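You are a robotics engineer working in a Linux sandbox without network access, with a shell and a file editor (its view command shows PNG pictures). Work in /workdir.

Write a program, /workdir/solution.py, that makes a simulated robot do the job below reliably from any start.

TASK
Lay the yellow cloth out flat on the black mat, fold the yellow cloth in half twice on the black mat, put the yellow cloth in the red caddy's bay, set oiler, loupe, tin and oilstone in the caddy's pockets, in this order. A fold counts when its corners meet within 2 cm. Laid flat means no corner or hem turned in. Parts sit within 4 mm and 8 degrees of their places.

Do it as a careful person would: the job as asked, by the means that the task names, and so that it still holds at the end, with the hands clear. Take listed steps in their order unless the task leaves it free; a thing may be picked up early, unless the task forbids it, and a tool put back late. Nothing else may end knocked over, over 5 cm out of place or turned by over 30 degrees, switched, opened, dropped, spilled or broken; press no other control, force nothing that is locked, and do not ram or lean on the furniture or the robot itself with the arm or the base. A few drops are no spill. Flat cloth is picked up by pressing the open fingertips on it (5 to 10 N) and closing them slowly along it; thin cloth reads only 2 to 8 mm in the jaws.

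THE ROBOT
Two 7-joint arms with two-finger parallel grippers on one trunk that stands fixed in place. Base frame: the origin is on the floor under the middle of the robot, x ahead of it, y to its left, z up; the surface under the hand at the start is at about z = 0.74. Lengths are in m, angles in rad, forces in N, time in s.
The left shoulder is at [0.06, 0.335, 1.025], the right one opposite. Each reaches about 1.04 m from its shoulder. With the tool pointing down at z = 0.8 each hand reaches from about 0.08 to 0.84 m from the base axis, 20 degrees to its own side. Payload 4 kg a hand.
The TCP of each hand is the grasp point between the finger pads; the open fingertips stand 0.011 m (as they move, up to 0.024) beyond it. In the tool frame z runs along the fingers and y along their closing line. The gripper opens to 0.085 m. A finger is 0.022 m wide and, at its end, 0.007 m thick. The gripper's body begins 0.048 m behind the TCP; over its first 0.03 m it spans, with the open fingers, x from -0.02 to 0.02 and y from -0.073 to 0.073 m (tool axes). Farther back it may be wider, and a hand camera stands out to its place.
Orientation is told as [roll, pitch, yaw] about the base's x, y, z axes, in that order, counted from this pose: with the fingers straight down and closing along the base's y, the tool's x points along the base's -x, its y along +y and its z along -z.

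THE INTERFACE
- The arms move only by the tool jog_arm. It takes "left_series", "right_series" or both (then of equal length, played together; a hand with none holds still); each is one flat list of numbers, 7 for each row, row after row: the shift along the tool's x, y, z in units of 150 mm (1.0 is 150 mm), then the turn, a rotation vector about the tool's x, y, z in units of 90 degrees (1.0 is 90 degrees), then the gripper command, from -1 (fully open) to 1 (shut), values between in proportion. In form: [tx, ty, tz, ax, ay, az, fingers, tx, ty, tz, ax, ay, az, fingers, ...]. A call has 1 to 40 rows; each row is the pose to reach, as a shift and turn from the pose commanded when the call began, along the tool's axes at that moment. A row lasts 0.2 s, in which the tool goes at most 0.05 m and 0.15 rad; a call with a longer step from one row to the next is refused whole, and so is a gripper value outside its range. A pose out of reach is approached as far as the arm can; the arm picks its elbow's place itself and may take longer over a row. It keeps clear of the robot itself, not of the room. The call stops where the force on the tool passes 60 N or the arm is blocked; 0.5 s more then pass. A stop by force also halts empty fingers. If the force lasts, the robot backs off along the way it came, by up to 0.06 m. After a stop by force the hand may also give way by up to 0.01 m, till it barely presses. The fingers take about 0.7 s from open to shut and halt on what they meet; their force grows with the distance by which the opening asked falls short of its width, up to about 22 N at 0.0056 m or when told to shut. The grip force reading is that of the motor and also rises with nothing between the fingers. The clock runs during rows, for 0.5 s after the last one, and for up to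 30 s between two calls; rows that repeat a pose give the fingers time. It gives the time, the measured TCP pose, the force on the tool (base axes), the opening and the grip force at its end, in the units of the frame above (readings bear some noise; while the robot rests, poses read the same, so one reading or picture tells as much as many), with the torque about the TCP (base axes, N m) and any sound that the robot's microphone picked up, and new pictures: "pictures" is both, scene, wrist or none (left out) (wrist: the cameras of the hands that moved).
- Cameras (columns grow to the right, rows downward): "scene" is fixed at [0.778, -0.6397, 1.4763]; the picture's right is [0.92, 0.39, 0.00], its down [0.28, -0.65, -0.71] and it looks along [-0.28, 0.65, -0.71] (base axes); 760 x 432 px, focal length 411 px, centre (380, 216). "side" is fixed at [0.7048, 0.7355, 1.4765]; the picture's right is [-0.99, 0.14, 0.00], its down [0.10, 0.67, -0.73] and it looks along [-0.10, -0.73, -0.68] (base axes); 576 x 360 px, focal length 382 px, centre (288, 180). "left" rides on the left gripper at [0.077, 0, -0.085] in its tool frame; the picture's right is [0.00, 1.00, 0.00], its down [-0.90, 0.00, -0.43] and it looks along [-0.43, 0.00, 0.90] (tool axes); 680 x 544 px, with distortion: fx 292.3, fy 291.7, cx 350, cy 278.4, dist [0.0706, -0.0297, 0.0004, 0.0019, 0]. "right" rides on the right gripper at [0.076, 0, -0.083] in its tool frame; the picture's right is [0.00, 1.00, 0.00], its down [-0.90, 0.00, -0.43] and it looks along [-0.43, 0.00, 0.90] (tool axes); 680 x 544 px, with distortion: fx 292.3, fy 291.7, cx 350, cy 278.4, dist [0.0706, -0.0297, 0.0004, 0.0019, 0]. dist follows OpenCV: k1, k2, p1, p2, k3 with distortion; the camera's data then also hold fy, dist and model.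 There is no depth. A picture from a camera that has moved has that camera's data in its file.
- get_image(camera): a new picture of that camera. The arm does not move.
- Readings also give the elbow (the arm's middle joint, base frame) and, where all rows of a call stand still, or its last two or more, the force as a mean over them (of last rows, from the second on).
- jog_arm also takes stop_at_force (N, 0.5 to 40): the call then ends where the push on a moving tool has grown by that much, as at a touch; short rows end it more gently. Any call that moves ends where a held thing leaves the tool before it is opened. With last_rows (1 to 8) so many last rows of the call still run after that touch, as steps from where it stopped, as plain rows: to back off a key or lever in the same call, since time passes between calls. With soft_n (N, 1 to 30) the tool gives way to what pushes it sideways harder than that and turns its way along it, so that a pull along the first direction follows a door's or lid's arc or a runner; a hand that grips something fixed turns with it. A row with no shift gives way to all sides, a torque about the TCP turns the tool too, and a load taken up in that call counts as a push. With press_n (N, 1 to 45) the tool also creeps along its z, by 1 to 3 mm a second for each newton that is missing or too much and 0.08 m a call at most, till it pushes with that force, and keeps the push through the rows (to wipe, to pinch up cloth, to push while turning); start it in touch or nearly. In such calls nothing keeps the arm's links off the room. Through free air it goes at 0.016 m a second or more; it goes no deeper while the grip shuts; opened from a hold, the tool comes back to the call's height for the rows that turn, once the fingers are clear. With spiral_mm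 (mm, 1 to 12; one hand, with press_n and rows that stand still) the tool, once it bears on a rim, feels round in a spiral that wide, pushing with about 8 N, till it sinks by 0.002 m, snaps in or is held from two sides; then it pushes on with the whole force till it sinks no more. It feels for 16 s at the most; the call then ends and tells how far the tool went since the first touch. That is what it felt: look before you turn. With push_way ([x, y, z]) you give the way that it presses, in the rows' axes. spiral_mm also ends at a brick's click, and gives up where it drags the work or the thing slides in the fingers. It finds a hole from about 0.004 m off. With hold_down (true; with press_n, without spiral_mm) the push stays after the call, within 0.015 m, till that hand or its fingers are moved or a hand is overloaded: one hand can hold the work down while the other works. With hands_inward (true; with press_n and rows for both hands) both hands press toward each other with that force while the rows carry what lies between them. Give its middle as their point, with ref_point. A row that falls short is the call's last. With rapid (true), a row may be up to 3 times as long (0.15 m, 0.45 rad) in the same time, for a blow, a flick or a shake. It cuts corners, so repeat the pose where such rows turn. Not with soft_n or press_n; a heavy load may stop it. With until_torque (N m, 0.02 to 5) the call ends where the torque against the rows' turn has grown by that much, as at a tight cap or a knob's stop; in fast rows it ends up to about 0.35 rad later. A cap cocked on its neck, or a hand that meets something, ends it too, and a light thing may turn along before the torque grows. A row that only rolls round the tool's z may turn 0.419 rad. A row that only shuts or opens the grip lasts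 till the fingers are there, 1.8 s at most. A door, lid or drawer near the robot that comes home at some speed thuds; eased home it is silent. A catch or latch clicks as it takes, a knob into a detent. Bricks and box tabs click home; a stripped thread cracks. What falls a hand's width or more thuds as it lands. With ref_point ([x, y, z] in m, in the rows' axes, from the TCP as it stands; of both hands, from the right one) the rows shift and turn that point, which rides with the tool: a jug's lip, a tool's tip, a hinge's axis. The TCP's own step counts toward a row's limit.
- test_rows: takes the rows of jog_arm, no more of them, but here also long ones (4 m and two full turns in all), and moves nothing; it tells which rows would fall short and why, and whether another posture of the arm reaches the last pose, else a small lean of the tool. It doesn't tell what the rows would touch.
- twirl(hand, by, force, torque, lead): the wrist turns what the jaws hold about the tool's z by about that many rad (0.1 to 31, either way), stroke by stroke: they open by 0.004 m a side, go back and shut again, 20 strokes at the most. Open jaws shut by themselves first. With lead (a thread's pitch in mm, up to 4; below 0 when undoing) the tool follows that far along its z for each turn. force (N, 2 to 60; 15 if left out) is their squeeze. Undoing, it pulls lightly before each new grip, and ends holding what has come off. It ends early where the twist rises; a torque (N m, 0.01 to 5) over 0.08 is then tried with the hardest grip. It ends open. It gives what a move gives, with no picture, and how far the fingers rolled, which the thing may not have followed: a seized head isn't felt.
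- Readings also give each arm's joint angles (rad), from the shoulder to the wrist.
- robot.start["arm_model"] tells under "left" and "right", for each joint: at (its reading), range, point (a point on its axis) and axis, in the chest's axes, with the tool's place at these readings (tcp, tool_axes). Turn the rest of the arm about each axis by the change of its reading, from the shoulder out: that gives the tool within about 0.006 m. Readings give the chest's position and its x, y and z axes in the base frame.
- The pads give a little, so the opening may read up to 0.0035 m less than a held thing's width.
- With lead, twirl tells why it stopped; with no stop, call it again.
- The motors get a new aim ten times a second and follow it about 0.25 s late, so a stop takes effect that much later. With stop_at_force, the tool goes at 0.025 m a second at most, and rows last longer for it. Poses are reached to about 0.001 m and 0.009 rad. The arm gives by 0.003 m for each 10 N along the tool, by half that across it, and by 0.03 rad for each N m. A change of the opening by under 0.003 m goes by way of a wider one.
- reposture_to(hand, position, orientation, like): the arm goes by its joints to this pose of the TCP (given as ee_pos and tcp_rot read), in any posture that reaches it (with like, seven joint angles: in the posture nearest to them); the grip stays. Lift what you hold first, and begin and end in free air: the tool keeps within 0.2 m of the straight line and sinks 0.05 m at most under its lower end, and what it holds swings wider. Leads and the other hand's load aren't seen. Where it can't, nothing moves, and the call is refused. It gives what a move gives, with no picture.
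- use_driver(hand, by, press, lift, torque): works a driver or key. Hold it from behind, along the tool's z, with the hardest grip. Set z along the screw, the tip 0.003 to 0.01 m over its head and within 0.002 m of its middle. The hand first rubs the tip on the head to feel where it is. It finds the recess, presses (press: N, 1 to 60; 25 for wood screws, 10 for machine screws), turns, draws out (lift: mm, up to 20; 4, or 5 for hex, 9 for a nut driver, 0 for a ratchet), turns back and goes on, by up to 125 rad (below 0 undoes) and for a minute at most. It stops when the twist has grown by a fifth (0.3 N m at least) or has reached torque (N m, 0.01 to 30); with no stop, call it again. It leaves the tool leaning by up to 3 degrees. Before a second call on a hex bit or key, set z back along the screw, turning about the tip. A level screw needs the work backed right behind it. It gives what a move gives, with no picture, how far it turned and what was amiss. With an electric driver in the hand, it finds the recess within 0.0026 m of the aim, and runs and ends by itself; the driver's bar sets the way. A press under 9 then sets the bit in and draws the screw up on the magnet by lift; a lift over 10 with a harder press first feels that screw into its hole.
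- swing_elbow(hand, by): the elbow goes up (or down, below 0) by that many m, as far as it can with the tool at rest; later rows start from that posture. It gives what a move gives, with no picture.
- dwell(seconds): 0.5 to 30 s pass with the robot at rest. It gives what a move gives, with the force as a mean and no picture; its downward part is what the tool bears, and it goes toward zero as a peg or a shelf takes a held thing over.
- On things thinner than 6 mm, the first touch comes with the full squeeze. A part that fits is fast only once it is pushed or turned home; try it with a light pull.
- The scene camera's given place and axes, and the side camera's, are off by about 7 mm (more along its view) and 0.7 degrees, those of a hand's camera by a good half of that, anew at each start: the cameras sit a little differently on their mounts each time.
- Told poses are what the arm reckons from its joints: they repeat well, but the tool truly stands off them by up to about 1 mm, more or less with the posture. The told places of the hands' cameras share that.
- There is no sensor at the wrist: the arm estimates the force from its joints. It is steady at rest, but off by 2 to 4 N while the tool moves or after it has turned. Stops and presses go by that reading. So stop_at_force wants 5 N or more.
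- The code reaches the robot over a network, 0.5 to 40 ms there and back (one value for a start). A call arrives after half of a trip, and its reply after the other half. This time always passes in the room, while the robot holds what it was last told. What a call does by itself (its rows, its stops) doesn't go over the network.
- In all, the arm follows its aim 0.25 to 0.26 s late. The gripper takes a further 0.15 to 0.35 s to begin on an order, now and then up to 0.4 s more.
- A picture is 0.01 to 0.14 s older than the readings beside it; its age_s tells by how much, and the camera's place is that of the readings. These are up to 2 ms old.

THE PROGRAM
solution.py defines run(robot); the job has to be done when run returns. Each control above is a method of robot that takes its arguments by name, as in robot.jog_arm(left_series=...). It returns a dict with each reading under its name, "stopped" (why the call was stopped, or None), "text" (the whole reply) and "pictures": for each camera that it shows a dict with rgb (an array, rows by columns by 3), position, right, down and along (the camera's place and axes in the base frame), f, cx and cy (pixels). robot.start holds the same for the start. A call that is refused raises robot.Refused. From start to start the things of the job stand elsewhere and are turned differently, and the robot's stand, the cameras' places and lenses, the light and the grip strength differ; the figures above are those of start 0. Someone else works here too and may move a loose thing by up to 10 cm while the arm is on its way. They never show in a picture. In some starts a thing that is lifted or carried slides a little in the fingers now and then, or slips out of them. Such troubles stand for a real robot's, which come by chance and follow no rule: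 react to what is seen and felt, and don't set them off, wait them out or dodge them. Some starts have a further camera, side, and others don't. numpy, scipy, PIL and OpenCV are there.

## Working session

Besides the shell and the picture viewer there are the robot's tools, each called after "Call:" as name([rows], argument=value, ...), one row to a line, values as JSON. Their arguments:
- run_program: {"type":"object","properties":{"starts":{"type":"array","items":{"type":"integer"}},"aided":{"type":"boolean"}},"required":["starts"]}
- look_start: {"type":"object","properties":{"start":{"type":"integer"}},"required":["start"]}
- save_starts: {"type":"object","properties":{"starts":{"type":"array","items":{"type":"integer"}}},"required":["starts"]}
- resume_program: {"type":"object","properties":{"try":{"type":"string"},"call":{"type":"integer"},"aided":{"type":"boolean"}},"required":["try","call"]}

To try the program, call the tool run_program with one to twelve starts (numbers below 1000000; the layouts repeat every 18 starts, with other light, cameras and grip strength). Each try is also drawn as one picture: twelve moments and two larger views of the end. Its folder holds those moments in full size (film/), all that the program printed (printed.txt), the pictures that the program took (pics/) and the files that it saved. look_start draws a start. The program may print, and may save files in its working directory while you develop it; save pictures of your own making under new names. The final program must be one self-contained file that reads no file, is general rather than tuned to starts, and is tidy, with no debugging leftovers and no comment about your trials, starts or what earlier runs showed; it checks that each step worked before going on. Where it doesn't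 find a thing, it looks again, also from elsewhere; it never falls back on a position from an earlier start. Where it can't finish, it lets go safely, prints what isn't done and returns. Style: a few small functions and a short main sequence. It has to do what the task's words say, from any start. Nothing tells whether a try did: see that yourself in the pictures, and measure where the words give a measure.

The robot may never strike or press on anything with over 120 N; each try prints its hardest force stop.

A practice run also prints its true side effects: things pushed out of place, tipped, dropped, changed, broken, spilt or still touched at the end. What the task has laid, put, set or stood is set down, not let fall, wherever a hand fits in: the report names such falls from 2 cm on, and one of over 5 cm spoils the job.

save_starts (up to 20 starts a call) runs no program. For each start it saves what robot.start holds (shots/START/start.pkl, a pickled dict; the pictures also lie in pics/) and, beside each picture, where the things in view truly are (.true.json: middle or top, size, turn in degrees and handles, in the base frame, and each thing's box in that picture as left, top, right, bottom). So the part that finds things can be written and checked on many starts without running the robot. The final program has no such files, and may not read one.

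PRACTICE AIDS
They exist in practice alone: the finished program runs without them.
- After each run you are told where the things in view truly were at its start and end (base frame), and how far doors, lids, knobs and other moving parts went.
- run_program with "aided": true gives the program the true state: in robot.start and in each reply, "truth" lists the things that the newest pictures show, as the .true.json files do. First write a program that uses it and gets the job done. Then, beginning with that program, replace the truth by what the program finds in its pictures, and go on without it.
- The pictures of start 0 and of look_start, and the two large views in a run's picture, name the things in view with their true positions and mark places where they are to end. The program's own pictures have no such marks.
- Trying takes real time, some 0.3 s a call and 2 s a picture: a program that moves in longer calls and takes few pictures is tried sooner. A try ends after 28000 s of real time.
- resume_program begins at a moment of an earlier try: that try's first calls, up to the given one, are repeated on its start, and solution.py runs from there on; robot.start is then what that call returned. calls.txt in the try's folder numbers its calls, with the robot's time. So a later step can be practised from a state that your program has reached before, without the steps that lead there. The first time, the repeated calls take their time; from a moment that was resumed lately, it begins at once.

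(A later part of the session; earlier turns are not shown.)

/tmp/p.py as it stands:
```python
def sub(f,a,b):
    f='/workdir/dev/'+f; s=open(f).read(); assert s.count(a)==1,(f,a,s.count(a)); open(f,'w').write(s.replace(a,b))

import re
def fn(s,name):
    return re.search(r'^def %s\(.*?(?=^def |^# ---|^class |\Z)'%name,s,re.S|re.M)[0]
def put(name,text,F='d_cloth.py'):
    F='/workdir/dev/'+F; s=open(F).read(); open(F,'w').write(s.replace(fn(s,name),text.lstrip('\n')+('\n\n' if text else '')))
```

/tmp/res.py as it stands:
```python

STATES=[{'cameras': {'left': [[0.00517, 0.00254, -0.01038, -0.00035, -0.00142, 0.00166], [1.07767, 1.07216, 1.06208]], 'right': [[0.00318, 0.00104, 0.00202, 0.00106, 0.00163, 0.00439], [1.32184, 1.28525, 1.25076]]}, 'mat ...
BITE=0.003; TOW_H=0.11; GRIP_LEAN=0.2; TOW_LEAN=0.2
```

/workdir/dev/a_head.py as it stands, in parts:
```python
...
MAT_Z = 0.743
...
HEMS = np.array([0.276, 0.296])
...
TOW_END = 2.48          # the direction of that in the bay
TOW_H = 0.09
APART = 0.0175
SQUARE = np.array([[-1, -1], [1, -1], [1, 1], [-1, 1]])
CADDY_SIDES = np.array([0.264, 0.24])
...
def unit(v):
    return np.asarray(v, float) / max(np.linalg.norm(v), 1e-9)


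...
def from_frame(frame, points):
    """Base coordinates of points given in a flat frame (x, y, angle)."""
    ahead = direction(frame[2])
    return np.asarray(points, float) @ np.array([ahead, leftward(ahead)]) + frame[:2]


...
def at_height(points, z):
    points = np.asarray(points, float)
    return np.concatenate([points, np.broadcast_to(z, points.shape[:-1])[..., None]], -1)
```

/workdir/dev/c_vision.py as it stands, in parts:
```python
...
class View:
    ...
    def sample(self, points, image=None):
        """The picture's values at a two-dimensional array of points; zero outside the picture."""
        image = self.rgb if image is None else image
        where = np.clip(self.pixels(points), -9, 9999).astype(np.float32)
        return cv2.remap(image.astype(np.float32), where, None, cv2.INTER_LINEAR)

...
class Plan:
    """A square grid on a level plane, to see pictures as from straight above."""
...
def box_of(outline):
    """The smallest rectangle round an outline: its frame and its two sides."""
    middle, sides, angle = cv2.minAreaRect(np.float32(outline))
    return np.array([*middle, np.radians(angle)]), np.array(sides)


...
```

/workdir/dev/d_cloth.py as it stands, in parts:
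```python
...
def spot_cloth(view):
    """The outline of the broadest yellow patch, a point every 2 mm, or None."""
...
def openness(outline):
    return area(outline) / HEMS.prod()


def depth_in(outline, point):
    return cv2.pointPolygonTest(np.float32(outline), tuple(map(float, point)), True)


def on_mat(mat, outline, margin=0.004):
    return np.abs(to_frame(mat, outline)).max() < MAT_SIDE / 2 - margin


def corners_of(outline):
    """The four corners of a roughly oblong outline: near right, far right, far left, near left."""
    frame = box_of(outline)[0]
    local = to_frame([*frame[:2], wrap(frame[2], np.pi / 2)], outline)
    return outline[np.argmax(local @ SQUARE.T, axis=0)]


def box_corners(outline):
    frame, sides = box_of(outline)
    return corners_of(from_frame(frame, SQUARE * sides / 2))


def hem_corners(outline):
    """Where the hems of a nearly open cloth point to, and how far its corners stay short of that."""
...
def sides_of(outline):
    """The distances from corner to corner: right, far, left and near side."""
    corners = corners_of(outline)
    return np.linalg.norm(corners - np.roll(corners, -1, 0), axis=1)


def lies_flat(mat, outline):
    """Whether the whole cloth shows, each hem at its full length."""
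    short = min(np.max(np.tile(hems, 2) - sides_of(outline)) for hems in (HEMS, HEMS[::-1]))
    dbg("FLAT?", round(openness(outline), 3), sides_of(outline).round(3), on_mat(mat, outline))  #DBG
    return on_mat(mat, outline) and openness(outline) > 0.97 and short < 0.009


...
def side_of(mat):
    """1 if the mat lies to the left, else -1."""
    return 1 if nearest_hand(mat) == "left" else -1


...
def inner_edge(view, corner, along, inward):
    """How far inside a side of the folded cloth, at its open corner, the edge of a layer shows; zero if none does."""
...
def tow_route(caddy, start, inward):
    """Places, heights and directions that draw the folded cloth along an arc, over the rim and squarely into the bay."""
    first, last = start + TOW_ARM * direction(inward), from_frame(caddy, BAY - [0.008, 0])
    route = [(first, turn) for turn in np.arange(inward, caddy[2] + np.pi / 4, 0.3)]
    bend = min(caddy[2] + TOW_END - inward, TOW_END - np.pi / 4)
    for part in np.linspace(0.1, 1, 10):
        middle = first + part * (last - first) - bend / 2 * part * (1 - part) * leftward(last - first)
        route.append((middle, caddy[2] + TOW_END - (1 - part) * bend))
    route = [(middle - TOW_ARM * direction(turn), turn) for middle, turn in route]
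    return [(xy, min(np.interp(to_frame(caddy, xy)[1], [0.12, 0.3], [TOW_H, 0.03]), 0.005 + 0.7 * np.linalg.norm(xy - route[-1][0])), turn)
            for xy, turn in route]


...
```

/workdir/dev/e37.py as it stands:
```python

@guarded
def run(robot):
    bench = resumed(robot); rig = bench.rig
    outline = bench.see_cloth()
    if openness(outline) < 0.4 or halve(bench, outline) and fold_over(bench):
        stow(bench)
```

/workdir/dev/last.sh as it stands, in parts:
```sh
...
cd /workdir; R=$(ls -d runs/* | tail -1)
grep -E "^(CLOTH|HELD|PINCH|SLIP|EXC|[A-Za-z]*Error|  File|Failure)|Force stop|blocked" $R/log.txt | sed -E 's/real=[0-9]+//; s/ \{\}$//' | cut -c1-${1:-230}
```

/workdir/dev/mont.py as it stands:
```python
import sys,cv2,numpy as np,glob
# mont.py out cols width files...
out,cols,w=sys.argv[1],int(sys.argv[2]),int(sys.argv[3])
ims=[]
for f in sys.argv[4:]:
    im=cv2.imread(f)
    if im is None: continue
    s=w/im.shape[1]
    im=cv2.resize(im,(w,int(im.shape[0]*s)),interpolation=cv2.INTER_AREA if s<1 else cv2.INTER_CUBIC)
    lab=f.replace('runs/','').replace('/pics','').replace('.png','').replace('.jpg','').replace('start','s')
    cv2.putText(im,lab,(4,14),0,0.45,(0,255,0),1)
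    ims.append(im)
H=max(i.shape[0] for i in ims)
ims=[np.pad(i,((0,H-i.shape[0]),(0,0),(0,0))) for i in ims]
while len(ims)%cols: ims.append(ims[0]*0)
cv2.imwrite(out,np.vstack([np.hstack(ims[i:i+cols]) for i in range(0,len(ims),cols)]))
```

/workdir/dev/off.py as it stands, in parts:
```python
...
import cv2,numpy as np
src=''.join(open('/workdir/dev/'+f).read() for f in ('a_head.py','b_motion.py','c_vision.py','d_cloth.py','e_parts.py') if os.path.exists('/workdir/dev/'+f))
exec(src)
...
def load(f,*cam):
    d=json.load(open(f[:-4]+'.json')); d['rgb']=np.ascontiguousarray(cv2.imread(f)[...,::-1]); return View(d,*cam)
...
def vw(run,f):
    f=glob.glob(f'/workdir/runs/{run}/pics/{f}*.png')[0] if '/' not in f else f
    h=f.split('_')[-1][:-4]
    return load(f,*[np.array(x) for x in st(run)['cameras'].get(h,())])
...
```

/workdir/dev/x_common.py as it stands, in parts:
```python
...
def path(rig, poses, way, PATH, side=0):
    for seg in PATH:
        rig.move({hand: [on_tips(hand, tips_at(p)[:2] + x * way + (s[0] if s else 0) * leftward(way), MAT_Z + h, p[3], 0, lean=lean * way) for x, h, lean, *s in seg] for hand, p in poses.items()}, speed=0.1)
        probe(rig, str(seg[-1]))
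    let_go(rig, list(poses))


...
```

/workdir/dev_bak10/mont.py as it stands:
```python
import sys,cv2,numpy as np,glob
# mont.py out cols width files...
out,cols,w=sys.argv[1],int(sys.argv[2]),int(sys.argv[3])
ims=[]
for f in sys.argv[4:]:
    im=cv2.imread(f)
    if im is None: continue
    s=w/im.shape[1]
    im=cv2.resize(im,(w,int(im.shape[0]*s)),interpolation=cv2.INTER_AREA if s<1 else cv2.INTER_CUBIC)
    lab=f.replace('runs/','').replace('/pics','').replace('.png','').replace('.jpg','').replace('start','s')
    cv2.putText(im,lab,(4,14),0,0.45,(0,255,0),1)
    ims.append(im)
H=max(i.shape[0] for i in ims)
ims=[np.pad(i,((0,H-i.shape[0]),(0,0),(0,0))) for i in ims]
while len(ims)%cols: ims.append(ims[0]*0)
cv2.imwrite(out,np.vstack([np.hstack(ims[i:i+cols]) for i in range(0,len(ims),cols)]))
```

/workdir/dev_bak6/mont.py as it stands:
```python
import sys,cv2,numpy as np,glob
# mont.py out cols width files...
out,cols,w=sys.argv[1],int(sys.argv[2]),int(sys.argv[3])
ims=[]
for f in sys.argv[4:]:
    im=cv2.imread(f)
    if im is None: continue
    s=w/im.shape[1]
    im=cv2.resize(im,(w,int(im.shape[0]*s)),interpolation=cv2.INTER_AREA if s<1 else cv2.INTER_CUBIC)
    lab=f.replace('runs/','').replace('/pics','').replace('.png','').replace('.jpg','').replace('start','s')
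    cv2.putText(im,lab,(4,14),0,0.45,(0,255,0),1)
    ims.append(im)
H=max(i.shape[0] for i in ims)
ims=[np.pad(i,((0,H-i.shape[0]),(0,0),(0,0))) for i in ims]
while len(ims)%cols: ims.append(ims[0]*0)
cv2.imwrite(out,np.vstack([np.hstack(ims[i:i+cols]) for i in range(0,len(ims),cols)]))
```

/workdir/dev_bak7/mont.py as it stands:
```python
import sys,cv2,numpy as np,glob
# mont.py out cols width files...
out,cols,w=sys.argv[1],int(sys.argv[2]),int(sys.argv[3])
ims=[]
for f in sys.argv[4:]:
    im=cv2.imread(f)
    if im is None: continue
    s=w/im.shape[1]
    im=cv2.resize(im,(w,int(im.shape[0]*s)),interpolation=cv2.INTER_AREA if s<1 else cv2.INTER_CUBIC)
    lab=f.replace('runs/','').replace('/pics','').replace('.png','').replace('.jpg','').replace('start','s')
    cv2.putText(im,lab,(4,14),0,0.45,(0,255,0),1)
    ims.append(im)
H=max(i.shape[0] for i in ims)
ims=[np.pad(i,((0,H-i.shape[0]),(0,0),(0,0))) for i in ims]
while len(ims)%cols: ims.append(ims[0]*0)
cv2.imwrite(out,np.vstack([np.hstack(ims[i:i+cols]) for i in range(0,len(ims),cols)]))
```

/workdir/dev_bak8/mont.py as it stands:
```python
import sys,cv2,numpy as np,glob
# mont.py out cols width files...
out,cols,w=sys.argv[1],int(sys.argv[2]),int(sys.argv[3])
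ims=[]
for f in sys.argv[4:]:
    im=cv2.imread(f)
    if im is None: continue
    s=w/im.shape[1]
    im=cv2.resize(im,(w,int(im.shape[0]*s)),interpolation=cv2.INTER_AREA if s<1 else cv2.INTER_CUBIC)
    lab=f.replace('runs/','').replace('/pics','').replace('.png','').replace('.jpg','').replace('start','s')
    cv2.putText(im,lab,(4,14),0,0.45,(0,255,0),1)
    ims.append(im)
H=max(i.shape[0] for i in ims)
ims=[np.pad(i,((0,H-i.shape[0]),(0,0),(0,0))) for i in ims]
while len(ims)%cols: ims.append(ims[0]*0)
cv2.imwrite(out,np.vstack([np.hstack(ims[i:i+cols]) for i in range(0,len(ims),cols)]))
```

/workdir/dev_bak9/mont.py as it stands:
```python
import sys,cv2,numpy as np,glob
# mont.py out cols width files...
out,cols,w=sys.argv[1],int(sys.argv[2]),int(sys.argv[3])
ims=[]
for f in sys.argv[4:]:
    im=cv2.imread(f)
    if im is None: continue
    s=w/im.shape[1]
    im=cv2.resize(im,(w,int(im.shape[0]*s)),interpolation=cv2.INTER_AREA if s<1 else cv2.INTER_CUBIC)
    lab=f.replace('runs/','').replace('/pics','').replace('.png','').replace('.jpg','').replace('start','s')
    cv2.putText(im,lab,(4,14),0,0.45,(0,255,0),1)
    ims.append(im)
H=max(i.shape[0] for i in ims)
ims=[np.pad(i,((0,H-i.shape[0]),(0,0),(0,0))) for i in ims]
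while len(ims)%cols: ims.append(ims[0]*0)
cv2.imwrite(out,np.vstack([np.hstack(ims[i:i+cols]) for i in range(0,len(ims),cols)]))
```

View /tmp/m.png

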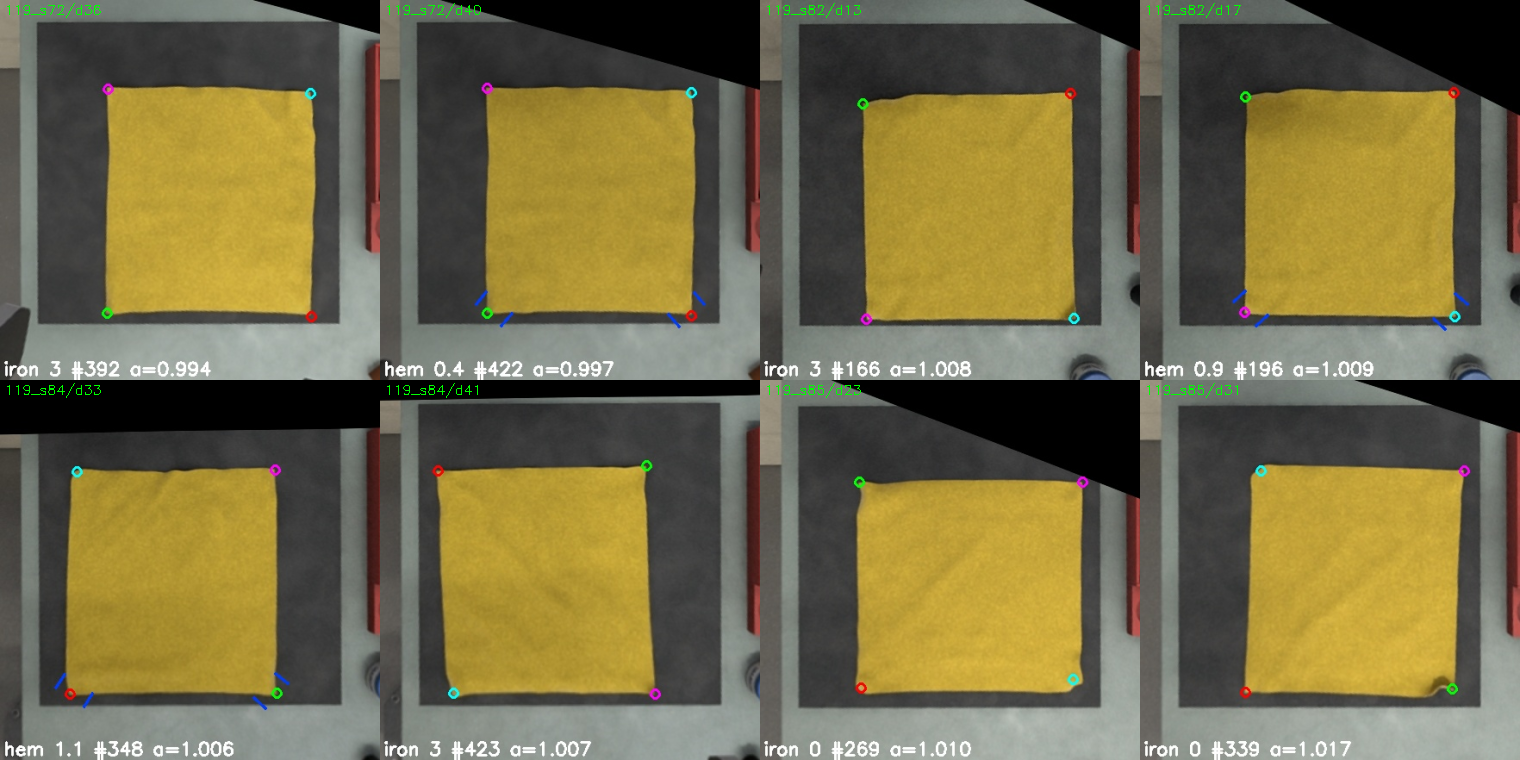

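```bash
cd /workdir; cat > dev/flatf.py <<'E'
exec(open('/workdir/dev/off.py').read())
R=[]
for r in sys.argv[1:]:
  for f in glob.glob(f'/workdir/runs/{r}_start*/d*.pkl'):
    p=pickle.load(open(f,'rb')); o=p['outline']
    if openness(o)<0.97 or not p['truth']: continue
    K=np.array(p['truth']['own_corners']); S=np.linalg.norm((K-np.roll(K,-1,0))[:,:2],axis=1); ts=(np.tile(HEMS,2)-S)*1000
    short=min(np.max(np.tile(h,2)-sides_of(o)) for h in (HEMS,HEMS[::-1]))*1000
    if short>24: continue
    d=[depth_in(o,k[:2])*1000 for k in K]
    R.append((short,hem_corners(o)[1].max()*1000,max(d),ts.max(),p['truth']['lies_open']))
R=np.array(R); print(len(R))
for a,b in((0,9),(9,12),(12,15),(15,18),(18,24)):
    for c,e in((0,5),(5,7),(7,9),(9,99)):
        m=(R[:,0]>=a)&(R[:,0]<b)&(R[:,1]>=c)&(R[:,1]<e)
        if m.any(): print(f"short {a}-{b} lack {c}-{e}: n={m.sum()} inside",np.sort(R[m,2]).round().astype(int)[-10:],'true short',np.sort(R[m,3]).round().astype(int)[-6:],'open',R[m,4].min())
E
python3 dev/flatf.py 108 111 114 119; grep -n -A32 "^HELD over \[" runs/119_start73/log.txt | cut -c1-210 | head -24; grep -n -B3 -A14 "#26[2]" runs/119_start89/log.txt | cut -c1-330
```

```text
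168
short 0-9 lack 0-5: n=16 inside [1 2 2 3 4 4 4 4 4 7] true short [ 9  9 10 12 12 13] open 0.97
short 0-9 lack 5-7: n=29 inside [4 4 4 4 4 4 4 5 6 6] true short [ 9  9 11 11 13 15] open 0.97
short 0-9 lack 7-9: n=15 inside [2 3 4 4 4 4 4 5 6 6] true short [ 9 11 13 13 14 21] open 0.96
short 0-9 lack 9-99: n=10 inside [1 2 2 2 3 4 6 6 7 7] true short [ 9 11 12 12 14 17] open 0.97
short 9-12 lack 0-5: n=5 inside [0 1 2 3 4] true short [ 9  9 11 12 13] open 0.97
short 9-12 lack 5-7: n=6 inside [2 4 4 5 6 7] true short [ 9 11 13 13 16 17] open 0.97
short 9-12 lack 7-9: n=5 inside [2 3 3 3 4] true short [10 11 13 18 19] open 0.97
short 9-12 lack 9-99: n=12 inside [ 4  6  7  7  8  8  8  9  9 10] true short [16 16 17 18 21 25] open 0.97
short 12-15 lack 0-5: n=1 inside [5] true short [6] open 1.0
short 12-15 lack 5-7: n=10 inside [-1  1  1  2  4  5  5  7  7  8] true short [13 15 16 16 18 19] open 0.97
short 12-15 lack 7-9: n=3 inside [1 5 7] true short [13 16 18] open 0.96
short 12-15 lack 9-99: n=16 inside [ 7  9  9 10 10 10 10 10 11 11] true short [21 22 22 22 27 27] open 0.96
short 15-18 lack 0-5: n=2 inside [5 6] true short [20 25] open 0.95
short 15-18 lack 5-7: n=1 inside [6] true short [22] open 0.96
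short 15-18 lack 7-9: n=1 inside [3] true short [18] open 0.98
short 15-18 lack 9-99: n=13 inside [ 4  6  7  7  9  9 10 10 12 23] true short [22 24 25 26 28 32] open 0.96
short 18-24 lack 0-5: n=3 inside [1 3 7] true short [17 24 33] open 0.96
short 18-24 lack 5-7: n=8 inside [-1  1  1  2 14 14 15 23] true short [24 24 38 38 47 50] open 0.96
short 18-24 lack 7-9: n=5 inside [ 4  8 13 27 28] true short [13 36 50 51 53] open 0.96
short 18-24 lack 9-99: n=7 inside [ 0  2  3 12 27 28 29] true short [19 20 23 49 49 53] open 0.96
117:HELD over [0.002, 0.002] [[764, 190, 11], [766, 90, 17]] [[764, 204, 21], [678, 95, 19], [785, 202, 1], [777, 204, 4]]
118-  #109 t=293.3 real=695  | l [0.764, 0.196, 0.779, 1.545, -0.001, -0.143] gap=0.0299 F=[-0.3, 0.8, 0.3] | r [0.766, 0.072, 0.78, -0.023, 0.085, 0.667] gap=0.0299 F=[0.4, -0.4, 1.8]
119-  #110 t=295.4 real=700  | l [0.764, 0.194, 0.898, 1.549, 0.057, -0.156] gap=0.0299 F=[0.1, 0.5, 2.1] | r [0.764, 0.074, 0.9, -0.026, 0.12, 0.684] gap=0.0299 F=[0.7, 0.1, 2.8]
120-HELD over released [[765, 190, 131], [767, 89, 138]] [[781, 204, 8], [673, 93, 13], [785, 202, 1], [777, 204, 3]]
121-UNWIND left [-0.031, 1.218, -0.965, 0.457, -2.386, -1.539, 1.25]
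122-  #113 t=310.3 real=713  | r [0.451, -0.186, 0.999, 0.37, -0.005, 0.008] gap=0.0852 F=[1.1, 0.4, 1.7] | l [0.727, 0.175, 0.892, -1.175, 0.048, 0.021] gap=0.0 F=[1.9, 0.8, 0.7]
123-  #114 t=312.1 real=716  | l [0.725, 0.174, 0.825, -1.184, 0.047, 0.021] gap=0.0 F=[1.1, 1.1, 3.7]
124-  #115 t=314.7 real=720 {'stop_at_force': 10} | l [0.724, 0.174, 0.778, -1.184, 0.046, 0.021] gap=0.0 F=[-1.0, -1.5, -2.2]
125-  #116 t=319.4 real=733  | l [0.759, 0.188, 0.765, -1.178, 0.043, 0.013] gap=0.07 F=[0.5, -1.2, -1.4]
126-  #117 t=320.7 real=735  | l [0.758, 0.187, 0.884, -1.179, 0.079, 0.01] gap=0.07 F=[0.0, 0.1, -3.4]
127-  #118 t=323.7 real=738  | r [0.634, -0.266, 1.079, 0.119, 0.002, 0.0] gap=0.0852 F=[-0.2, 1.9, 1.4] | l [0.451, 0.098, 1.001, -0.54, 0.001, -0.003] gap=0.0831 F=[-0.5, -0.9, -2.6]
128-CADDY [ 0.7011 -0.2612  6.2826] [np.float64(0.39), np.float64(0.42), np.float64(0.33), np.float64(0.98)]
129-  #120 t=325.6 real=741  | l [0.673, 0.153, 0.928, -0.292, -0.0, -0.0] gap=0.0831 F=[-1.7, -1.3, -2.0] | r [0.45, -0.221, 1.0, 0.285, 0.002, -0.003] gap=0.0852 F=[0.2, 1.1, 1.7]
130-CLOTH close [[0.783, 0.205, 0.75], [0.673, 0.093, 0.756], [0.785, 0.202, 0.744], [0.777, 0.204, 0.746]] 0.25 0.773 hems [0.157, 0.156, 0.008, 0.006] spread 0.157 #121
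131-PACKET? 0.263 [0.009 0.012] [[8.0, 8.0], [10.0, 7.0], [8.0, 8.0]] apart 0.002
132-CLOTH stow [[0.783, 0.205, 0.75], [0.673, 0.093, 0.756], [0.785, 0.202, 0.744], [0.777, 0.204, 0.746]] 0.25 0.773 hems [0.157, 0.156, 0.008, 0.006] spread 0.157 #121
133-  #122 t=328.9 real=746  | l [0.45, 0.432, 1.0, 0.247, 0.005, -0.003] gap=0.0831 F=[-0.8, -0.9, -2.6] | r [0.642, 0.074, 0.888, 0.797, 0.139, 0.142] gap=0.036 F=[-0.2, 1.4, 2.1]
134-  #123 t=330.8 real=748  | r [0.643, 0.075, 0.822, 0.798, 0.138, 0.141] gap=0.036 F=[0.8, -0.2, 1.7]
135-  #124 t=333.3 real=752 {'stop_at_force': 10} | r [0.644, 0.074, 0.774, 0.789, 0.139, 0.14] gap=0.036 F=[-0.2, 0.8, 0.3]
136-  #125 t=347.9 real=804 {'press_n': 9, 'push_way': [-0.1957282414605167, -1.3877787807814454e-17, 0.9806581746433227]} | r [0.645, 0.074, 0.769, 0.79, 0.153, 0.151] gap=0.0056 F=[-0.5, -0.2, 10.2]
137-  #126 t=349.0 real=810  | r [0.644, 0.072, 0.782, 0.791, 0.144, 0.149] gap=0.0056 F=[-0.2, 0.8, -1.8]
138-HELD grip 0.0056 [[450, 432, 244], [647, 76, 15]] [[781, 197, 7], [669, 90, 19], [782, 197, 1], [776, 197, 3]]
139-  #128 t=356.9 real=871  | r [0.794, -0.318, 0.775, 2.48, 0.078, 0.126] gap=0.0053 F=[-2.8, 1.2, -0.4]
140-  #129 t=358.0 real=876  | r [0.794, -0.318, 0.775, 2.481, 0.085, 0.128] gap=0.0252 F=[0.3, 0.4, -1.2]
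284-CLOTH hem 5.5 [[0.63, 0.132, 0.749], [0.653, -0.006, 0.744], [0.681, 0.103, 0.746], [0.838, 0.273, 0.747]] 0.5 0.771 hems [0.14, 0.113, 0.231, 0.251] spread 0.335 #259
285-  #260 t=596.1 real=1491  | r [0.64, 0.132, 0.889, 0.418, 0.156, 0.087] gap=0.038 F=[0.0, -0.7, -0.2] | l [0.846, 0.281, 0.888, -0.952, 0.29, -0.362] gap=0.0384 F=[0.5, -2.1, -0.2]
286-  #261 t=598.0 real=1493  | l [0.847, 0.279, 0.824, -0.961, 0.275, -0.359] gap=0.0384 F=[1.2, -1.5, 0.4] | r [0.64, 0.134, 0.822, 0.419, 0.128, 0.065] gap=0.038 F=[0.9, -0.5, 0.3]
287:  #262 t=600.5 real=1498 {'stop_at_force': 10} | l [0.848, 0.279, 0.775, -0.957, 0.25, -0.358] gap=0.0384 F=[-1.5, 0.0, 0.4] | r [0.64, 0.132, 0.773, 0.418, 0.115, 0.041] gap=0.038 F=[-1.4, -0.3, 0.5]
288-  #263 t=610.0 real=1534 {'press_n': 9, 'push_way': [-0.2753960107703562, -0.005439876298961427, 0.9613154763123425]} | l [0.848, 0.276, 0.769, -0.953, 0.261, -0.367] gap=0.0042 F=[-4.7, -1.4, 8.2] | r [0.64, 0.131, 0.768, 0.409, 0.119, 0.05] gap=0.0015 F=[-1.5, -2.3, 9.0]
289-  #264 t=611.1 real=1539  | l [0.844, 0.276, 0.779, -0.954, 0.247, -0.366] gap=0.003 F=[-4.2, -1.6, -3.1] MISS 0.013 q=[-0.122, 1.319, -0.206, 0.496, -0.204, 1.119, 1.115] | r [0.638, 0.132, 0.783, 0.414, 0.11, 0.05] gap=0.0015 F=[-2.3, 0.5, -0.7]
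290-  #265 t=612.5 real=1545  | l [0.852, 0.272, 0.875, -0.952, 0.317, -0.196] gap=0.0 F=[0.9, 0.0, 0.6] MISS 0.214 q=[-0.028, 1.148, -0.103, 0.538, -0.108, 1.14, 0.981] | r [0.64, 0.133, 0.854, 0.418, 0.129, 0.096] gap=0.0015 F=[-1.0, 0.4, 0.1] MISS 0.363 q=[0.569, 1.168, -0.459, 0.565, 0.452, 1.302, -0.398] stopped in row 4 (l
291-SLIP stopped in row 4 (left hand): the held thing left the tool; the commanded pose is now the measured one
292-  #266 t=616.3 real=1556  | l [0.449, 0.565, 1.0, 0.526, -0.004, 0.001] gap=0.0851 F=[-0.9, 1.6, -1.1]
293-  #267 t=618.1 real=1562  | r [0.639, 0.129, 0.891, 0.411, 0.112, 0.115] gap=0.0015 F=[9.8, 8.8, -8.0] MISS 0.407 q=[0.565, 1.133, -0.431, 0.515, 0.384, 1.374, -0.361] stops so far: 1 stopped in row 6 (right hand): the arm was blocked; the commanded pose is now the measured one
294-SLIP stopped in row 6 (right hand): the arm was blocked; the commanded pose is now the measured one
295-  #268 t=620.7 real=1569  | r [0.64, 0.129, 0.886, 0.411, 0.113, 0.117] gap=0.0384 F=[-0.5, 1.1, 1.1] stops so far: 1
296-  #269 t=622.2 real=1570  | r [0.634, 0.127, 1.019, 0.411, 0.201, 0.185] gap=0.0384 F=[-1.8, -0.5, 1.2] stops so far: 1
297-  #270 t=625.6 real=1573  | l [0.656, 0.164, 1.112, -0.278, 0.11, -0.033] gap=0.0851 F=[-0.9, 1.1, -0.2] | r [0.451, -0.212, 1.001, 0.304, 0.001, -0.003] gap=0.0847 F=[-1.6, 0.4, -0.1] stops so far: 1
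298-FLAT? 0.562 [0.135 0.264 0.276 0.197] True
299-PAIR -33.27 True [([0.871, 0.266], 1.32), ([0.605, 0.184], 1.84)] False
300-PAIR 15.2 False [([0.871, 0.266], 1.32), ([0.605, 0.184], 1.84)] False
301-PAIR 15.43 False [([0.871, 0.266], 1.32), ([0.614, 0.149], 2.2)] False
```

```bash
cd /workdir; grep -h "blocked" runs/119_start89/log.txt | grep "#" | sed -E 's/real=[0-9]+//; s/q=\[[^]]*\]//g; s/stops so far.*//' | cut -c1-200; grep -h "^HELD over \[" runs/11[49]*/log.txt | cut -c11-27 | tr '\n' ' '; grep -l "blocked" runs/*/log.txt | tr '\n' ' ' | sed 's/runs\///g; s/\/log.txt//g'; python3 dev/mont.py /tmp/m.png 6 260 runs/119_start89/d{19,20,21,22,23,25,27,29,32,36}.jpg runs/119_start73/d09.jpg runs/119_start72/d25.jpg
```

```text
  #267 t=618.1   | r [0.639, 0.129, 0.891, 0.411, 0.112, 0.115] gap=0.0015 F=[9.8, 8.8, -8.0] MISS 0.407  
  #293 t=688.0   | l [0.846, 0.27, 0.82, 0.596, 0.259, -0.016] gap=0.0015 F=[1.8, 0.9, -0.3] MISS 0.372  | r [0.66, -0.003, 0.939, 1.125, 0.038, 0.023] gap=0.0019 F=[0.7, 1.0, -0.6] MISS 0.355  
  #316 t=742.8   | l [0.833, 0.243, 0.809, 0.461, 0.233, -0.011] gap=0.0008 F=[-1.3, 2.6, -5.8] MISS 0.427  | r [0.796, 0.008, 0.917, -0.317, 0.383, 0.177] gap=0.0015 F=[1.9, 4.7, -5.8] MISS 0.334  
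  #338 t=792.5   | l [0.674, 0.007, 1.072, -1.87, 0.239, -0.113] gap=0.0019 F=[3.5, 7.5, -7.9] MISS 0.263  
  #349 t=823.5   | l [0.779, 0.283, 0.776, 1.106, 0.049, 0.063] gap=0.0011 F=[2.5, 0.3, -5.1] MISS 0.369  | r [0.719, 0.054, 0.907, 1.093, 0.209, 0.145] gap=0.0023 F=[2.1, 0.5, 2.9] MISS 0.375  
  #364 t=857.7   | l [0.834, 0.214, 1.039, -0.169, 0.46, -0.076] gap=0.0023 F=[2.8, -1.7, -5.4] MISS 0.332  | r [0.7, 0.044, 0.928, 1.48, 0.171, 0.117] gap=0.0027 F=[3.9, 6.2, -9.1] MISS 0.251  
  #374 t=883.5   | l [0.805, 0.268, 0.827, 0.81, 0.158, 0.002] gap=0.0015 F=[1.3, 1.8, -5.7] MISS 0.346  | r [0.697, 0.033, 0.93, 1.022, 0.141, 0.101] gap=0.0023 F=[4.7, 9.6, -8.5] MISS 0.362  
  #385 t=909.2   | l [0.816, 0.285, 0.835, 0.644, 0.193, 0.046] gap=0.0015 F=[0.7, -1.7, -6.3] MISS 0.625  
  #398 t=938.3   | r [0.698, 0.075, 0.959, 0.471, 0.234, 0.18] gap=0.0023 F=[2.2, 7.8, -6.7] MISS 0.341  
  #408 t=964.4   | l [0.777, 0.279, 0.973, -1.049, 0.162, -0.014] gap=0.0023 F=[1.6, -0.1, -6.0] MISS 0.160  | r [0.628, 0.09, 0.921, 0.207, 0.062, 0.068] gap=0.0019 F=[8.3, 9.4, -8.9] MISS 0.318  
  #431 t=1023.6   | l [0.841, 0.266, 0.873, -0.006, 0.288, -0.029] gap=0.0019 F=[-0.1, 0.3, -5.2] MISS 0.335  | r [0.638, 0.091, 0.938, 0.504, 0.093, 0.078] gap=0.003 F=[7.2, 6.8, -8.5] MISS 0.287  
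  #442 t=1056.0   | l [0.854, 0.277, 0.88, -0.255, 0.328, -0.034] gap=0.0011 F=[-1.5, 0.3, -3.5] MISS 0.609  
  #459 t=1092.2   | l [0.864, 0.261, 0.997, -0.842, 0.464, -0.057] gap=0.0019 F=[-4.2, 0.3, -8.4] MISS 0.095  | r [0.814, 0.038, 0.922, 0.794, 0.458, 0.22] gap=0.0023 F=[0.5, 0.3, -5.6] MISS 0.180  
  #471 t=1123.8   | l [0.797, 0.359, 0.989, 0.707, 0.249, 0.009] gap=0.0011 F=[1.8, -1.6, -7.3] MISS 0.200  | r [0.643, 0.134, 0.974, 0.495, 0.208, 0.171] gap=0.0023 F=[4.9, 6.8, -6.6] MISS 0.254  
[0.0027, 0.0024]  [0.002, 0.0016] [ [0.0029, 0.0025]  [0.0028, 0.002] [ [0.0025, 0.002] [ [0.0024, 0.002] [ [0.0028, 0.002] [ [0.0027, 0.0015]  [0.0029, 0.0029]  [0.002, 0.0027] [ [0.0029, 0.002] [ [0.0029, 0.002] [ [0.0032, 0.0024]  [0.0027, 0.002] [ [0.0027, 0.002] [ [0.0027, 0.0019]  [0.0019, 0.0019]  [0.002, 0.002] [[ [0.0029, 0.0024]  [0.0029, 0.0025]  [0.003, 0.003] [[ [0.0029, 0.0021]  [0.0029, 0.0021]  [0.0029, 0.002] [ [0.0029, 0.0023]  [0.0021, 0.0027]  [0.0032, 0.0019]  [0.0034, 0.0023]  [0.0027, 0.0019]  119_start89 
```

View /tmp/m.png

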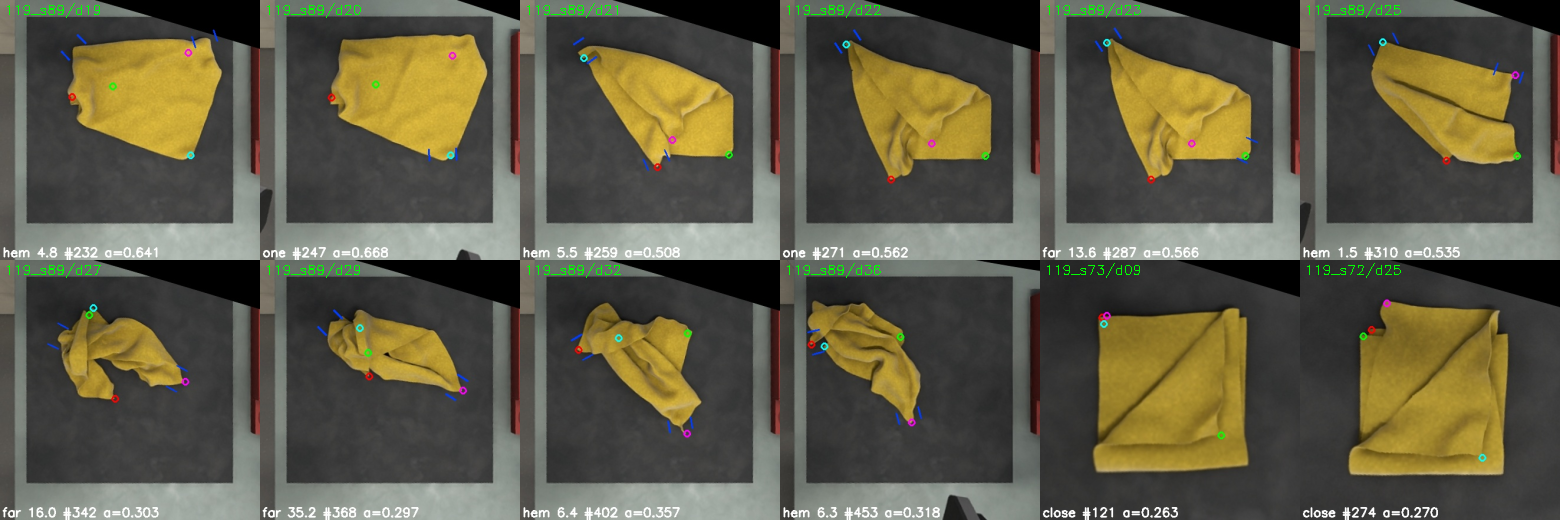

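```bash
cd /workdir; python3 - <<'E'
exec(open('/tmp/p.py').read())
sub('d_cloth.py','''    return on_mat(mat, outline) and openness(outline) > 0.97 and short < 0.009
''','''    return on_mat(mat, outline) and openness(outline) > 0.97 and short < (0.015 if hem_corners(outline)[1].max() < 0.009 else 0.009)
''')
sub('d_cloth.py','"""Whether the whole cloth shows, each hem at its full length."""','"""Whether the whole cloth shows, each hem at its full length; a hem may be a little wavy if all corners are sharp."""')
sub('d_cloth.py','0.005 + 0.7 * np.linalg','0.005 + SLOPE * np.linalg')
sub('a_head.py','TOW_H = 0.09\n','TOW_H = 0.09\nSLOPE = 0.7\n')
E
python3 dev/res.py 111_start38@103 "TOW_H=0.135; SLOPE=1.3; APART=1; nudge=lambda *a:0"; dev/mk.sh /tmp/res.py dev/e37.py; python3 dev/feat.py close 119; grep -h PACKET runs/118*/log.txt
cat > dev/feat2.py <<'E'
exec(open('/workdir/dev/off.py').read())
sp=lambda K:np.linalg.norm((K[:,None]-K)[...,:2],axis=2).max()
def items(tag,runs):
  for r in runs:
    for d in sorted(glob.glob(f'/workdir/runs/{r}_start*')):
      run=os.path.basename(d); L=None; pics=None
      for f in sorted(glob.glob(d+'/d*.pkl'),key=lambda f:int(os.path.basename(f)[1:-4])):
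        p=pickle.load(open(f,'rb')); s=side_of(p['mat'])
        if not p['truth']: continue
        K=np.array(p['truth']['own_corners'])*1000*[1,s,1]
        if p['tag']=='fold1': F=sides_of(p['outline']); L=HEMS if F[0]+F[2]<F[1]+F[3] else HEMS[::-1]; order=np.argsort(2*K[:,0]+K[:,1])
        if L is None or p['tag']!=tag: continue
        pics=pics or sorted(glob.glob(d+'/pics/*_[lr]*.png'),key=lambda x:int(os.path.basename(x).split('_')[0]))
        n=sum(1 for l in open(d+'/calls.txt') if re.match(r'\s*\d',l) and int(re.match(r'\s*(\d+)',l)[1])<=p['call'] and 'get_image' in l and 'scene' not in l)
        for x in sorted(range(len(pics)),key=lambda i:abs(i-n-1))[:40]:
            v=vw(run,pics[x]); o=spot_cloth(v)
            if o is not None and abs(len(o)-len(p['outline']))<3 and np.abs(o.mean(0)-p['outline'].mean(0)).max()<0.0004: break
        else: print('no pic',f); continue
        yield dict(name=f"{r}_{d.split('start')[1]}/{os.path.basename(f)[1:-4]}",run=run,pic=pics[x],outline=o,K=K[order],hems=L,mat=p['mat'])
if __name__=='__main__':
    for tag in('strip','close'): P=list(items(tag,sys.argv[1:])); pickle.dump(P,open(f'/tmp/{tag}_{sys.argv[1]}.pkl','wb')); print(tag,len(P))
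E
head -5 runs/119_start73/calls.txt | cut -c1-150; (python3 dev/feat2.py 114 & python3 dev/feat2.py 119; wait) | tail
```

```text
unused: ['put_cloth_away', 'set_part', 'dbg_snap', 'STATES']
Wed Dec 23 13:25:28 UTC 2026
119_76/07  m  6 t  5,  2 s  6,  0 3  3,  1 | ~ 2 len  3 wid  6 box 10 10 dg -0 a266
119_85/44  m  8 t -5,  6 s  1,  0 3 -2,  6 | ~12 len  7 wid  5 box  8 10 dg -0 a268
119_74/10  B  9 t  0, -9 s  4, -4 3 -1, -2 | ~ 6 len  1 wid  6 box  1  6 dg -1 a255
119_76/09  B  9 t  8,  1 s  8,  5 3  2,  0 | ~10 len  8 wid  9 box  8  9 dg -4 a261
119_74/08  m 11 t  0, 11 s  1,  7 3 -2,  6 | ~ 4 len  8 wid 13 box 10 13 dg  6 a279
119_73/11  B 12 t  6, -8 s -1,  2 3  1, -4 | ~10 len  4 wid  4 box  5  5 dg -1 a254
119_85/42  m 12 t -7, 10 s  0,  0 3 -3,  6 | ~17 len  6 wid 11 box  8 11 dg  1 a273
119_85/43  m 12 t -6,  9 s  1, -1 3 -2,  5 | ~15 len  6 wid  8 box  8 10 dg  1 a270
119_75/10  m 15 t -2,  3 s 11, -1 3 -1,  8 | ~19 len  9 wid  7 box  9 13 dg  3 a272
119_89/15  m 16 t  0,  6 s  9, -7 3 -2,  0 | ~18 len  4 wid  9 box  9 13 dg  0 a268
119_89/14  m 18 t -2,  8 s  9, -6 3 -2,  0 | ~18 len  4 wid 10 box  9 12 dg -0 a268
119_80/36  m 18 t-12, 13 s  0, -1 3 -1,  5 | ~15 len  4 wid 10 box  4 13 dg  1 a264
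119_80/35  m 19 t-13, 12 s  0, -2 3 -2,  5 | ~17 len  3 wid 12 box  3 14 dg  2 a266
119_80/37  m 19 t-12, 13 s  0, -2 3 -1,  5 | ~17 len  4 wid 10 box  4 13 dg  1 a264
119_87/23  B 19 t  5,  3 s 19, -3 3  0,  1 | ~ 2 len 10 wid  7 box 10  7 dg  2 a262
119_78/23  m 20 t 11,  6 s 15, -2 3 -4,  4 | ~ 2 len  7 wid  9 box  7 12 dg  5 a272
119_89/13  m 20 t -4,  9 s  8, -7 3 -3,  0 | ~22 len  4 wid 13 box 10 13 dg  1 a268
119_78/25  B 20 t  5,  6 s  7, 16 3  0, -3 | ~11 len  9 wid  5 box  9  5 dg -0 a259
119_87/21  m 20 t  6,  8 s -1,-11 3  0,  6 | ~ 2 len 10 wid 10 box 10 10 dg  6 a276
119_80/39  B 20 t  9,-14 s 20, -4 3  0, -3 | ~ 7 len  4 wid 11 box  4 11 dg  1 a256
119_78/14  m 25 t -4, -1 s 14,-13 3 -7,  1 | ~24 len 14 wid  4 box 14 12 dg -8 a272
119_78/15  m 27 t  2, -7 s 15,-14 3 -7,  2 | ~30 len 15 wid  5 box 15 11 dg -8 a273
119_72/13  m 28 t 22, -6 s 24, -6 3 -1,  6 | ~31 len 11 wid 10 box 11 11 dg -0 a273
119_84/15  m 30 t-14, -2 s 15,-10 3 -4, 11 | ~30 len 19 wid  3 box 19 12 dg -3 a279
119_84/13  m 30 t-16, -2 s 14, -6 3 -5, 11 | ~28 len 15 wid  3 box 15 13 dg -4 a277
119_84/14  m 31 t-16, -3 s 15, -8 3 -5, 11 | ~30 len 17 wid  2 box 17 12 dg -4 a277
119_73/09  m 157 t-112,-109 s -2,  3 3 -8,  2 | ~ 2 len  1 wid  6 box  9 12 dg -2 a263
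119_72/25  m 169 t-118,-105 s 25,-15 3 -7,  6 | ~43 len 19 wid  6 box 19 12 dg -5 a270
PACKET? 0.275 [0.149 0.161] [[0.0, 19.0], [17.0, 3.0], [17.0, 3.0]] apart 0.024
PACKET? 0.253 [0.147 0.153] [[0.0, 12.0], [10.0, 3.0], [19.0, 4.0]] apart 0.02
1 2.8 s jog_arm
2 6.5 s jog_arm
3 9.7 s jog_arm
4 9.7 s get_image
5 13.3 s jog_arm
strip 16
close 28
strip 19
close 65
```

Call:
resume_program(try="111_start38", call=103, aided=true)

```text
start 38: the program ran to its end; ended at 289 s after 22 calls; force stops 0; side effects: none; picture: runs/120_start38/film.png
truly, at the start (base frame, m): yellow cloth middle [0.334, -0.142, 0.759], its own corners [[0.244, -0.186, 0.741], [0.286, -0.104, 0.741], [0.374, -0.102, 0.798], [0.284, -0.217, 0.747]], 23% lying open; black mat top [0.67, 0.145, 0.743], turned -90.0 degrees; red caddy's bay top [0.732, -0.21, 0.744], turned -90.0 degrees; black loupe middle [0.393, -0.063, 0.76], turned 61.0 degrees; small oiler middle [0.48, -0.301, 0.799], turned 100.0 degrees; marking blue tin middle [0.507, -0.151, 0.756], turned 82.0 degrees; orange oilstone middle [0.417, -0.225, 0.752], turned -25.0 degrees; red caddy middle [0.7, -0.21, 0.755], turned -90.0 degrees
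truly, at the end (base frame, m): yellow cloth middle [0.728, -0.206, 0.752], its own corners [[0.691, -0.119, 0.746], [0.66, -0.136, 0.747], [0.66, -0.13, 0.745], [0.679, -0.134, 0.749]], 26% lying open; black mat top [0.67, 0.145, 0.743], turned -90.0 degrees; red caddy's bay top [0.732, -0.21, 0.744], turned -90.0 degrees; black loupe middle [0.393, -0.063, 0.76], turned 61.0 degrees; small oiler middle [0.48, -0.301, 0.799], turned 100.0 degrees; marking blue tin middle [0.507, -0.151, 0.756], turned 82.0 degrees; orange oilstone middle [0.417, -0.225, 0.752], turned -25.0 degrees; red caddy middle [0.7, -0.21, 0.755], turned -90.0 degrees; blue plug middle [0.682, -0.433, 0.751], turned -90.0 degrees; blue lead middle [0.562, -0.475, 0.746]; blue plug middle [0.682, -0.517, 0.751], turned -90.0 degrees; yellow plug middle [0.682, -0.583, 0.751], turned -90.0 degrees
```

```bash
cd /workdir; python3 dev/lay3.py 120; grep -h PACKET runs/120*/log.txt
```

```text
 | c -4,13 11,-1 -7,3 <21/21>~22 | c -4,13 11,-1 -7,3 <21/21>~24 | g -4,11 11,-1 -7,3 <19/19>
   BAY  -4,-19 11,-31 -6,0 <35/35>~37
PACKET? 0.277 [0.011 0.014] [[1.0, 18.0], [17.0, 3.0], [16.0, 7.0]] apart 0.022
PACKET? 0.276 [0.011 0.013] [[0.0, 19.0], [18.0, 3.0], [15.0, 10.0]] apart 0.024
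PACKET? 0.261 [0.012 0.021] [[-0.0, 35.0], [19.0, 3.0], [14.0, 24.0]] apart 0.037
```

```bash
cd /workdir; cat > /tmp/t.py <<'E'
exec(open('/workdir/dev/off.py').read())
P=sum([pickle.load(open(f'/tmp/strip_{r}.pkl','rb')) for r in(114,119)],[])
ims=[]
for p in P:
    v=vw(p['run'],p['pic']); o=p['outline']; s=side_of(p['mat']); K=p['K']; c=box_corners(o)[::s]
    u=unit(c[2]-c[3]); w=unit(c[0]-c[3]); h=hem_corners(o)[0][::s]; cc=corners_of(o)[::s]
    e=[inner_edge(v,cc[3],u,w),inner_edge(v,cc[3],w,u),inner_edge(v,cc[2],-u,w),inner_edge(v,cc[2],w,-u)]
    n,f=K[1]-K[0],K[3]-K[2]
    if max(np.linalg.norm(n[:2]),np.linalg.norm(f[:2]))>9 or max(e)>0.007: print(p['name'],'n %d,%d f %d,%d'%(*n[:2],*f[:2]),'near y,x far y,x',(np.array(e)*1000).astype(int),'lack',(hem_corners(o)[1][::s][[3,2]]*1000).astype(int))
    if p['name'].split('/')[0] in('119_80','119_87','119_73','119_82') or p['name'] in('119_85/41','119_72/24'):
        pl=Plan(o.mean(0),0.17,MAT_Z+0.002,0.0007); im=v.sample(pl.points).clip(0,255).astype(np.uint8)[...,::-1].transpose(1,0,2)[::-1,::-1][:,90:330].copy(); cv2.putText(im,p['name'],(2,12),0,0.5,(0,255,0),1); ims.append(im)
cv2.imwrite('/tmp/m.png',np.hstack(ims))
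P=sum([pickle.load(open(f'/tmp/close_{r}.pkl','rb')) for r in(114,119)],[]); R=[]
for p in P:
    v=vw(p['run'],p['pic']); fr,sd=box_of(p['outline'])
    g=np.log(v.sample(at_height(from_frame(fr,Plan((0,0),0.035,0,0.001).points[...,:2]),MAT_Z+0.004))[...,1]+1)
    m=np.hypot(*np.gradient(ndimage.gaussian_filter(g,1)-ndimage.gaussian_filter(g,5)))
    R.append((round(np.percentile(m,98)*1000),int(np.linalg.norm(p['K'][0]-p['K'][2]))))
print(sorted(R)[-22:])
E
python3 /tmp/t.py
```

```text
114_54/30 n -9,19 f -7,6 near y,x far y,x [ 1  1  0 10] lack [2 4]
114_56/07 n 12,0 f 10,-13 near y,x far y,x [ 3 10 13  0] lack [ 1 11]
114_56/19 n 8,3 f 8,-5 near y,x far y,x [1 7 1 1] lack [3 6]
114_57/09 n 10,-1 f 10,-10 near y,x far y,x [0 0 1 1] lack [ 2 10]
114_60/09 n 11,0 f 8,-13 near y,x far y,x [ 1 12 10  0] lack [ 0 13]
114_62/14 n -8,-1 f -11,18 near y,x far y,x [0 1 1 1] lack [ 1 13]
114_67/28 n 0,4 f 1,9 near y,x far y,x [2 1 1 1] lack [4 1]
114_71/28 n 21,16 f 14,10 near y,x far y,x [0 0 1 4] lack [18  0]
119_72/24 n -9,-7 f -6,3 near y,x far y,x [3 6 1 7] lack [5 2]
119_73/08 n -6,10 f -8,2 near y,x far y,x [0 1 0 1] lack [1 3]
119_78/13 n -6,0 f -8,1 near y,x far y,x [1 0 0 8] lack [4 2]
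119_80/34 n 3,-12 f -4,8 near y,x far y,x [5 1 2 0] lack [3 2]
119_84/12 n -18,15 f -7,16 near y,x far y,x [0 1 0 1] lack [1 8]
119_85/33 n -5,-2 f -16,-7 near y,x far y,x [1 0 0 3] lack [3 4]
119_85/41 n 6,-10 f -3,6 near y,x far y,x [0 0 0 1] lack [2 2]
119_87/20 n 11,-11 f 1,6 near y,x far y,x [0 1 0 2] lack [3 0]
[(19, 23), (19, 30), (19, 39), (19, 39), (19, 39), (19, 48), (20, 10), (20, 11), (20, 14), (20, 15), (20, 15), (20, 53), (21, 11), (21, 12), (22, 10), (22, 19), (23, 9), (24, 17), (24, 23), (24, 66), (130, 158), (158, 156)]
```

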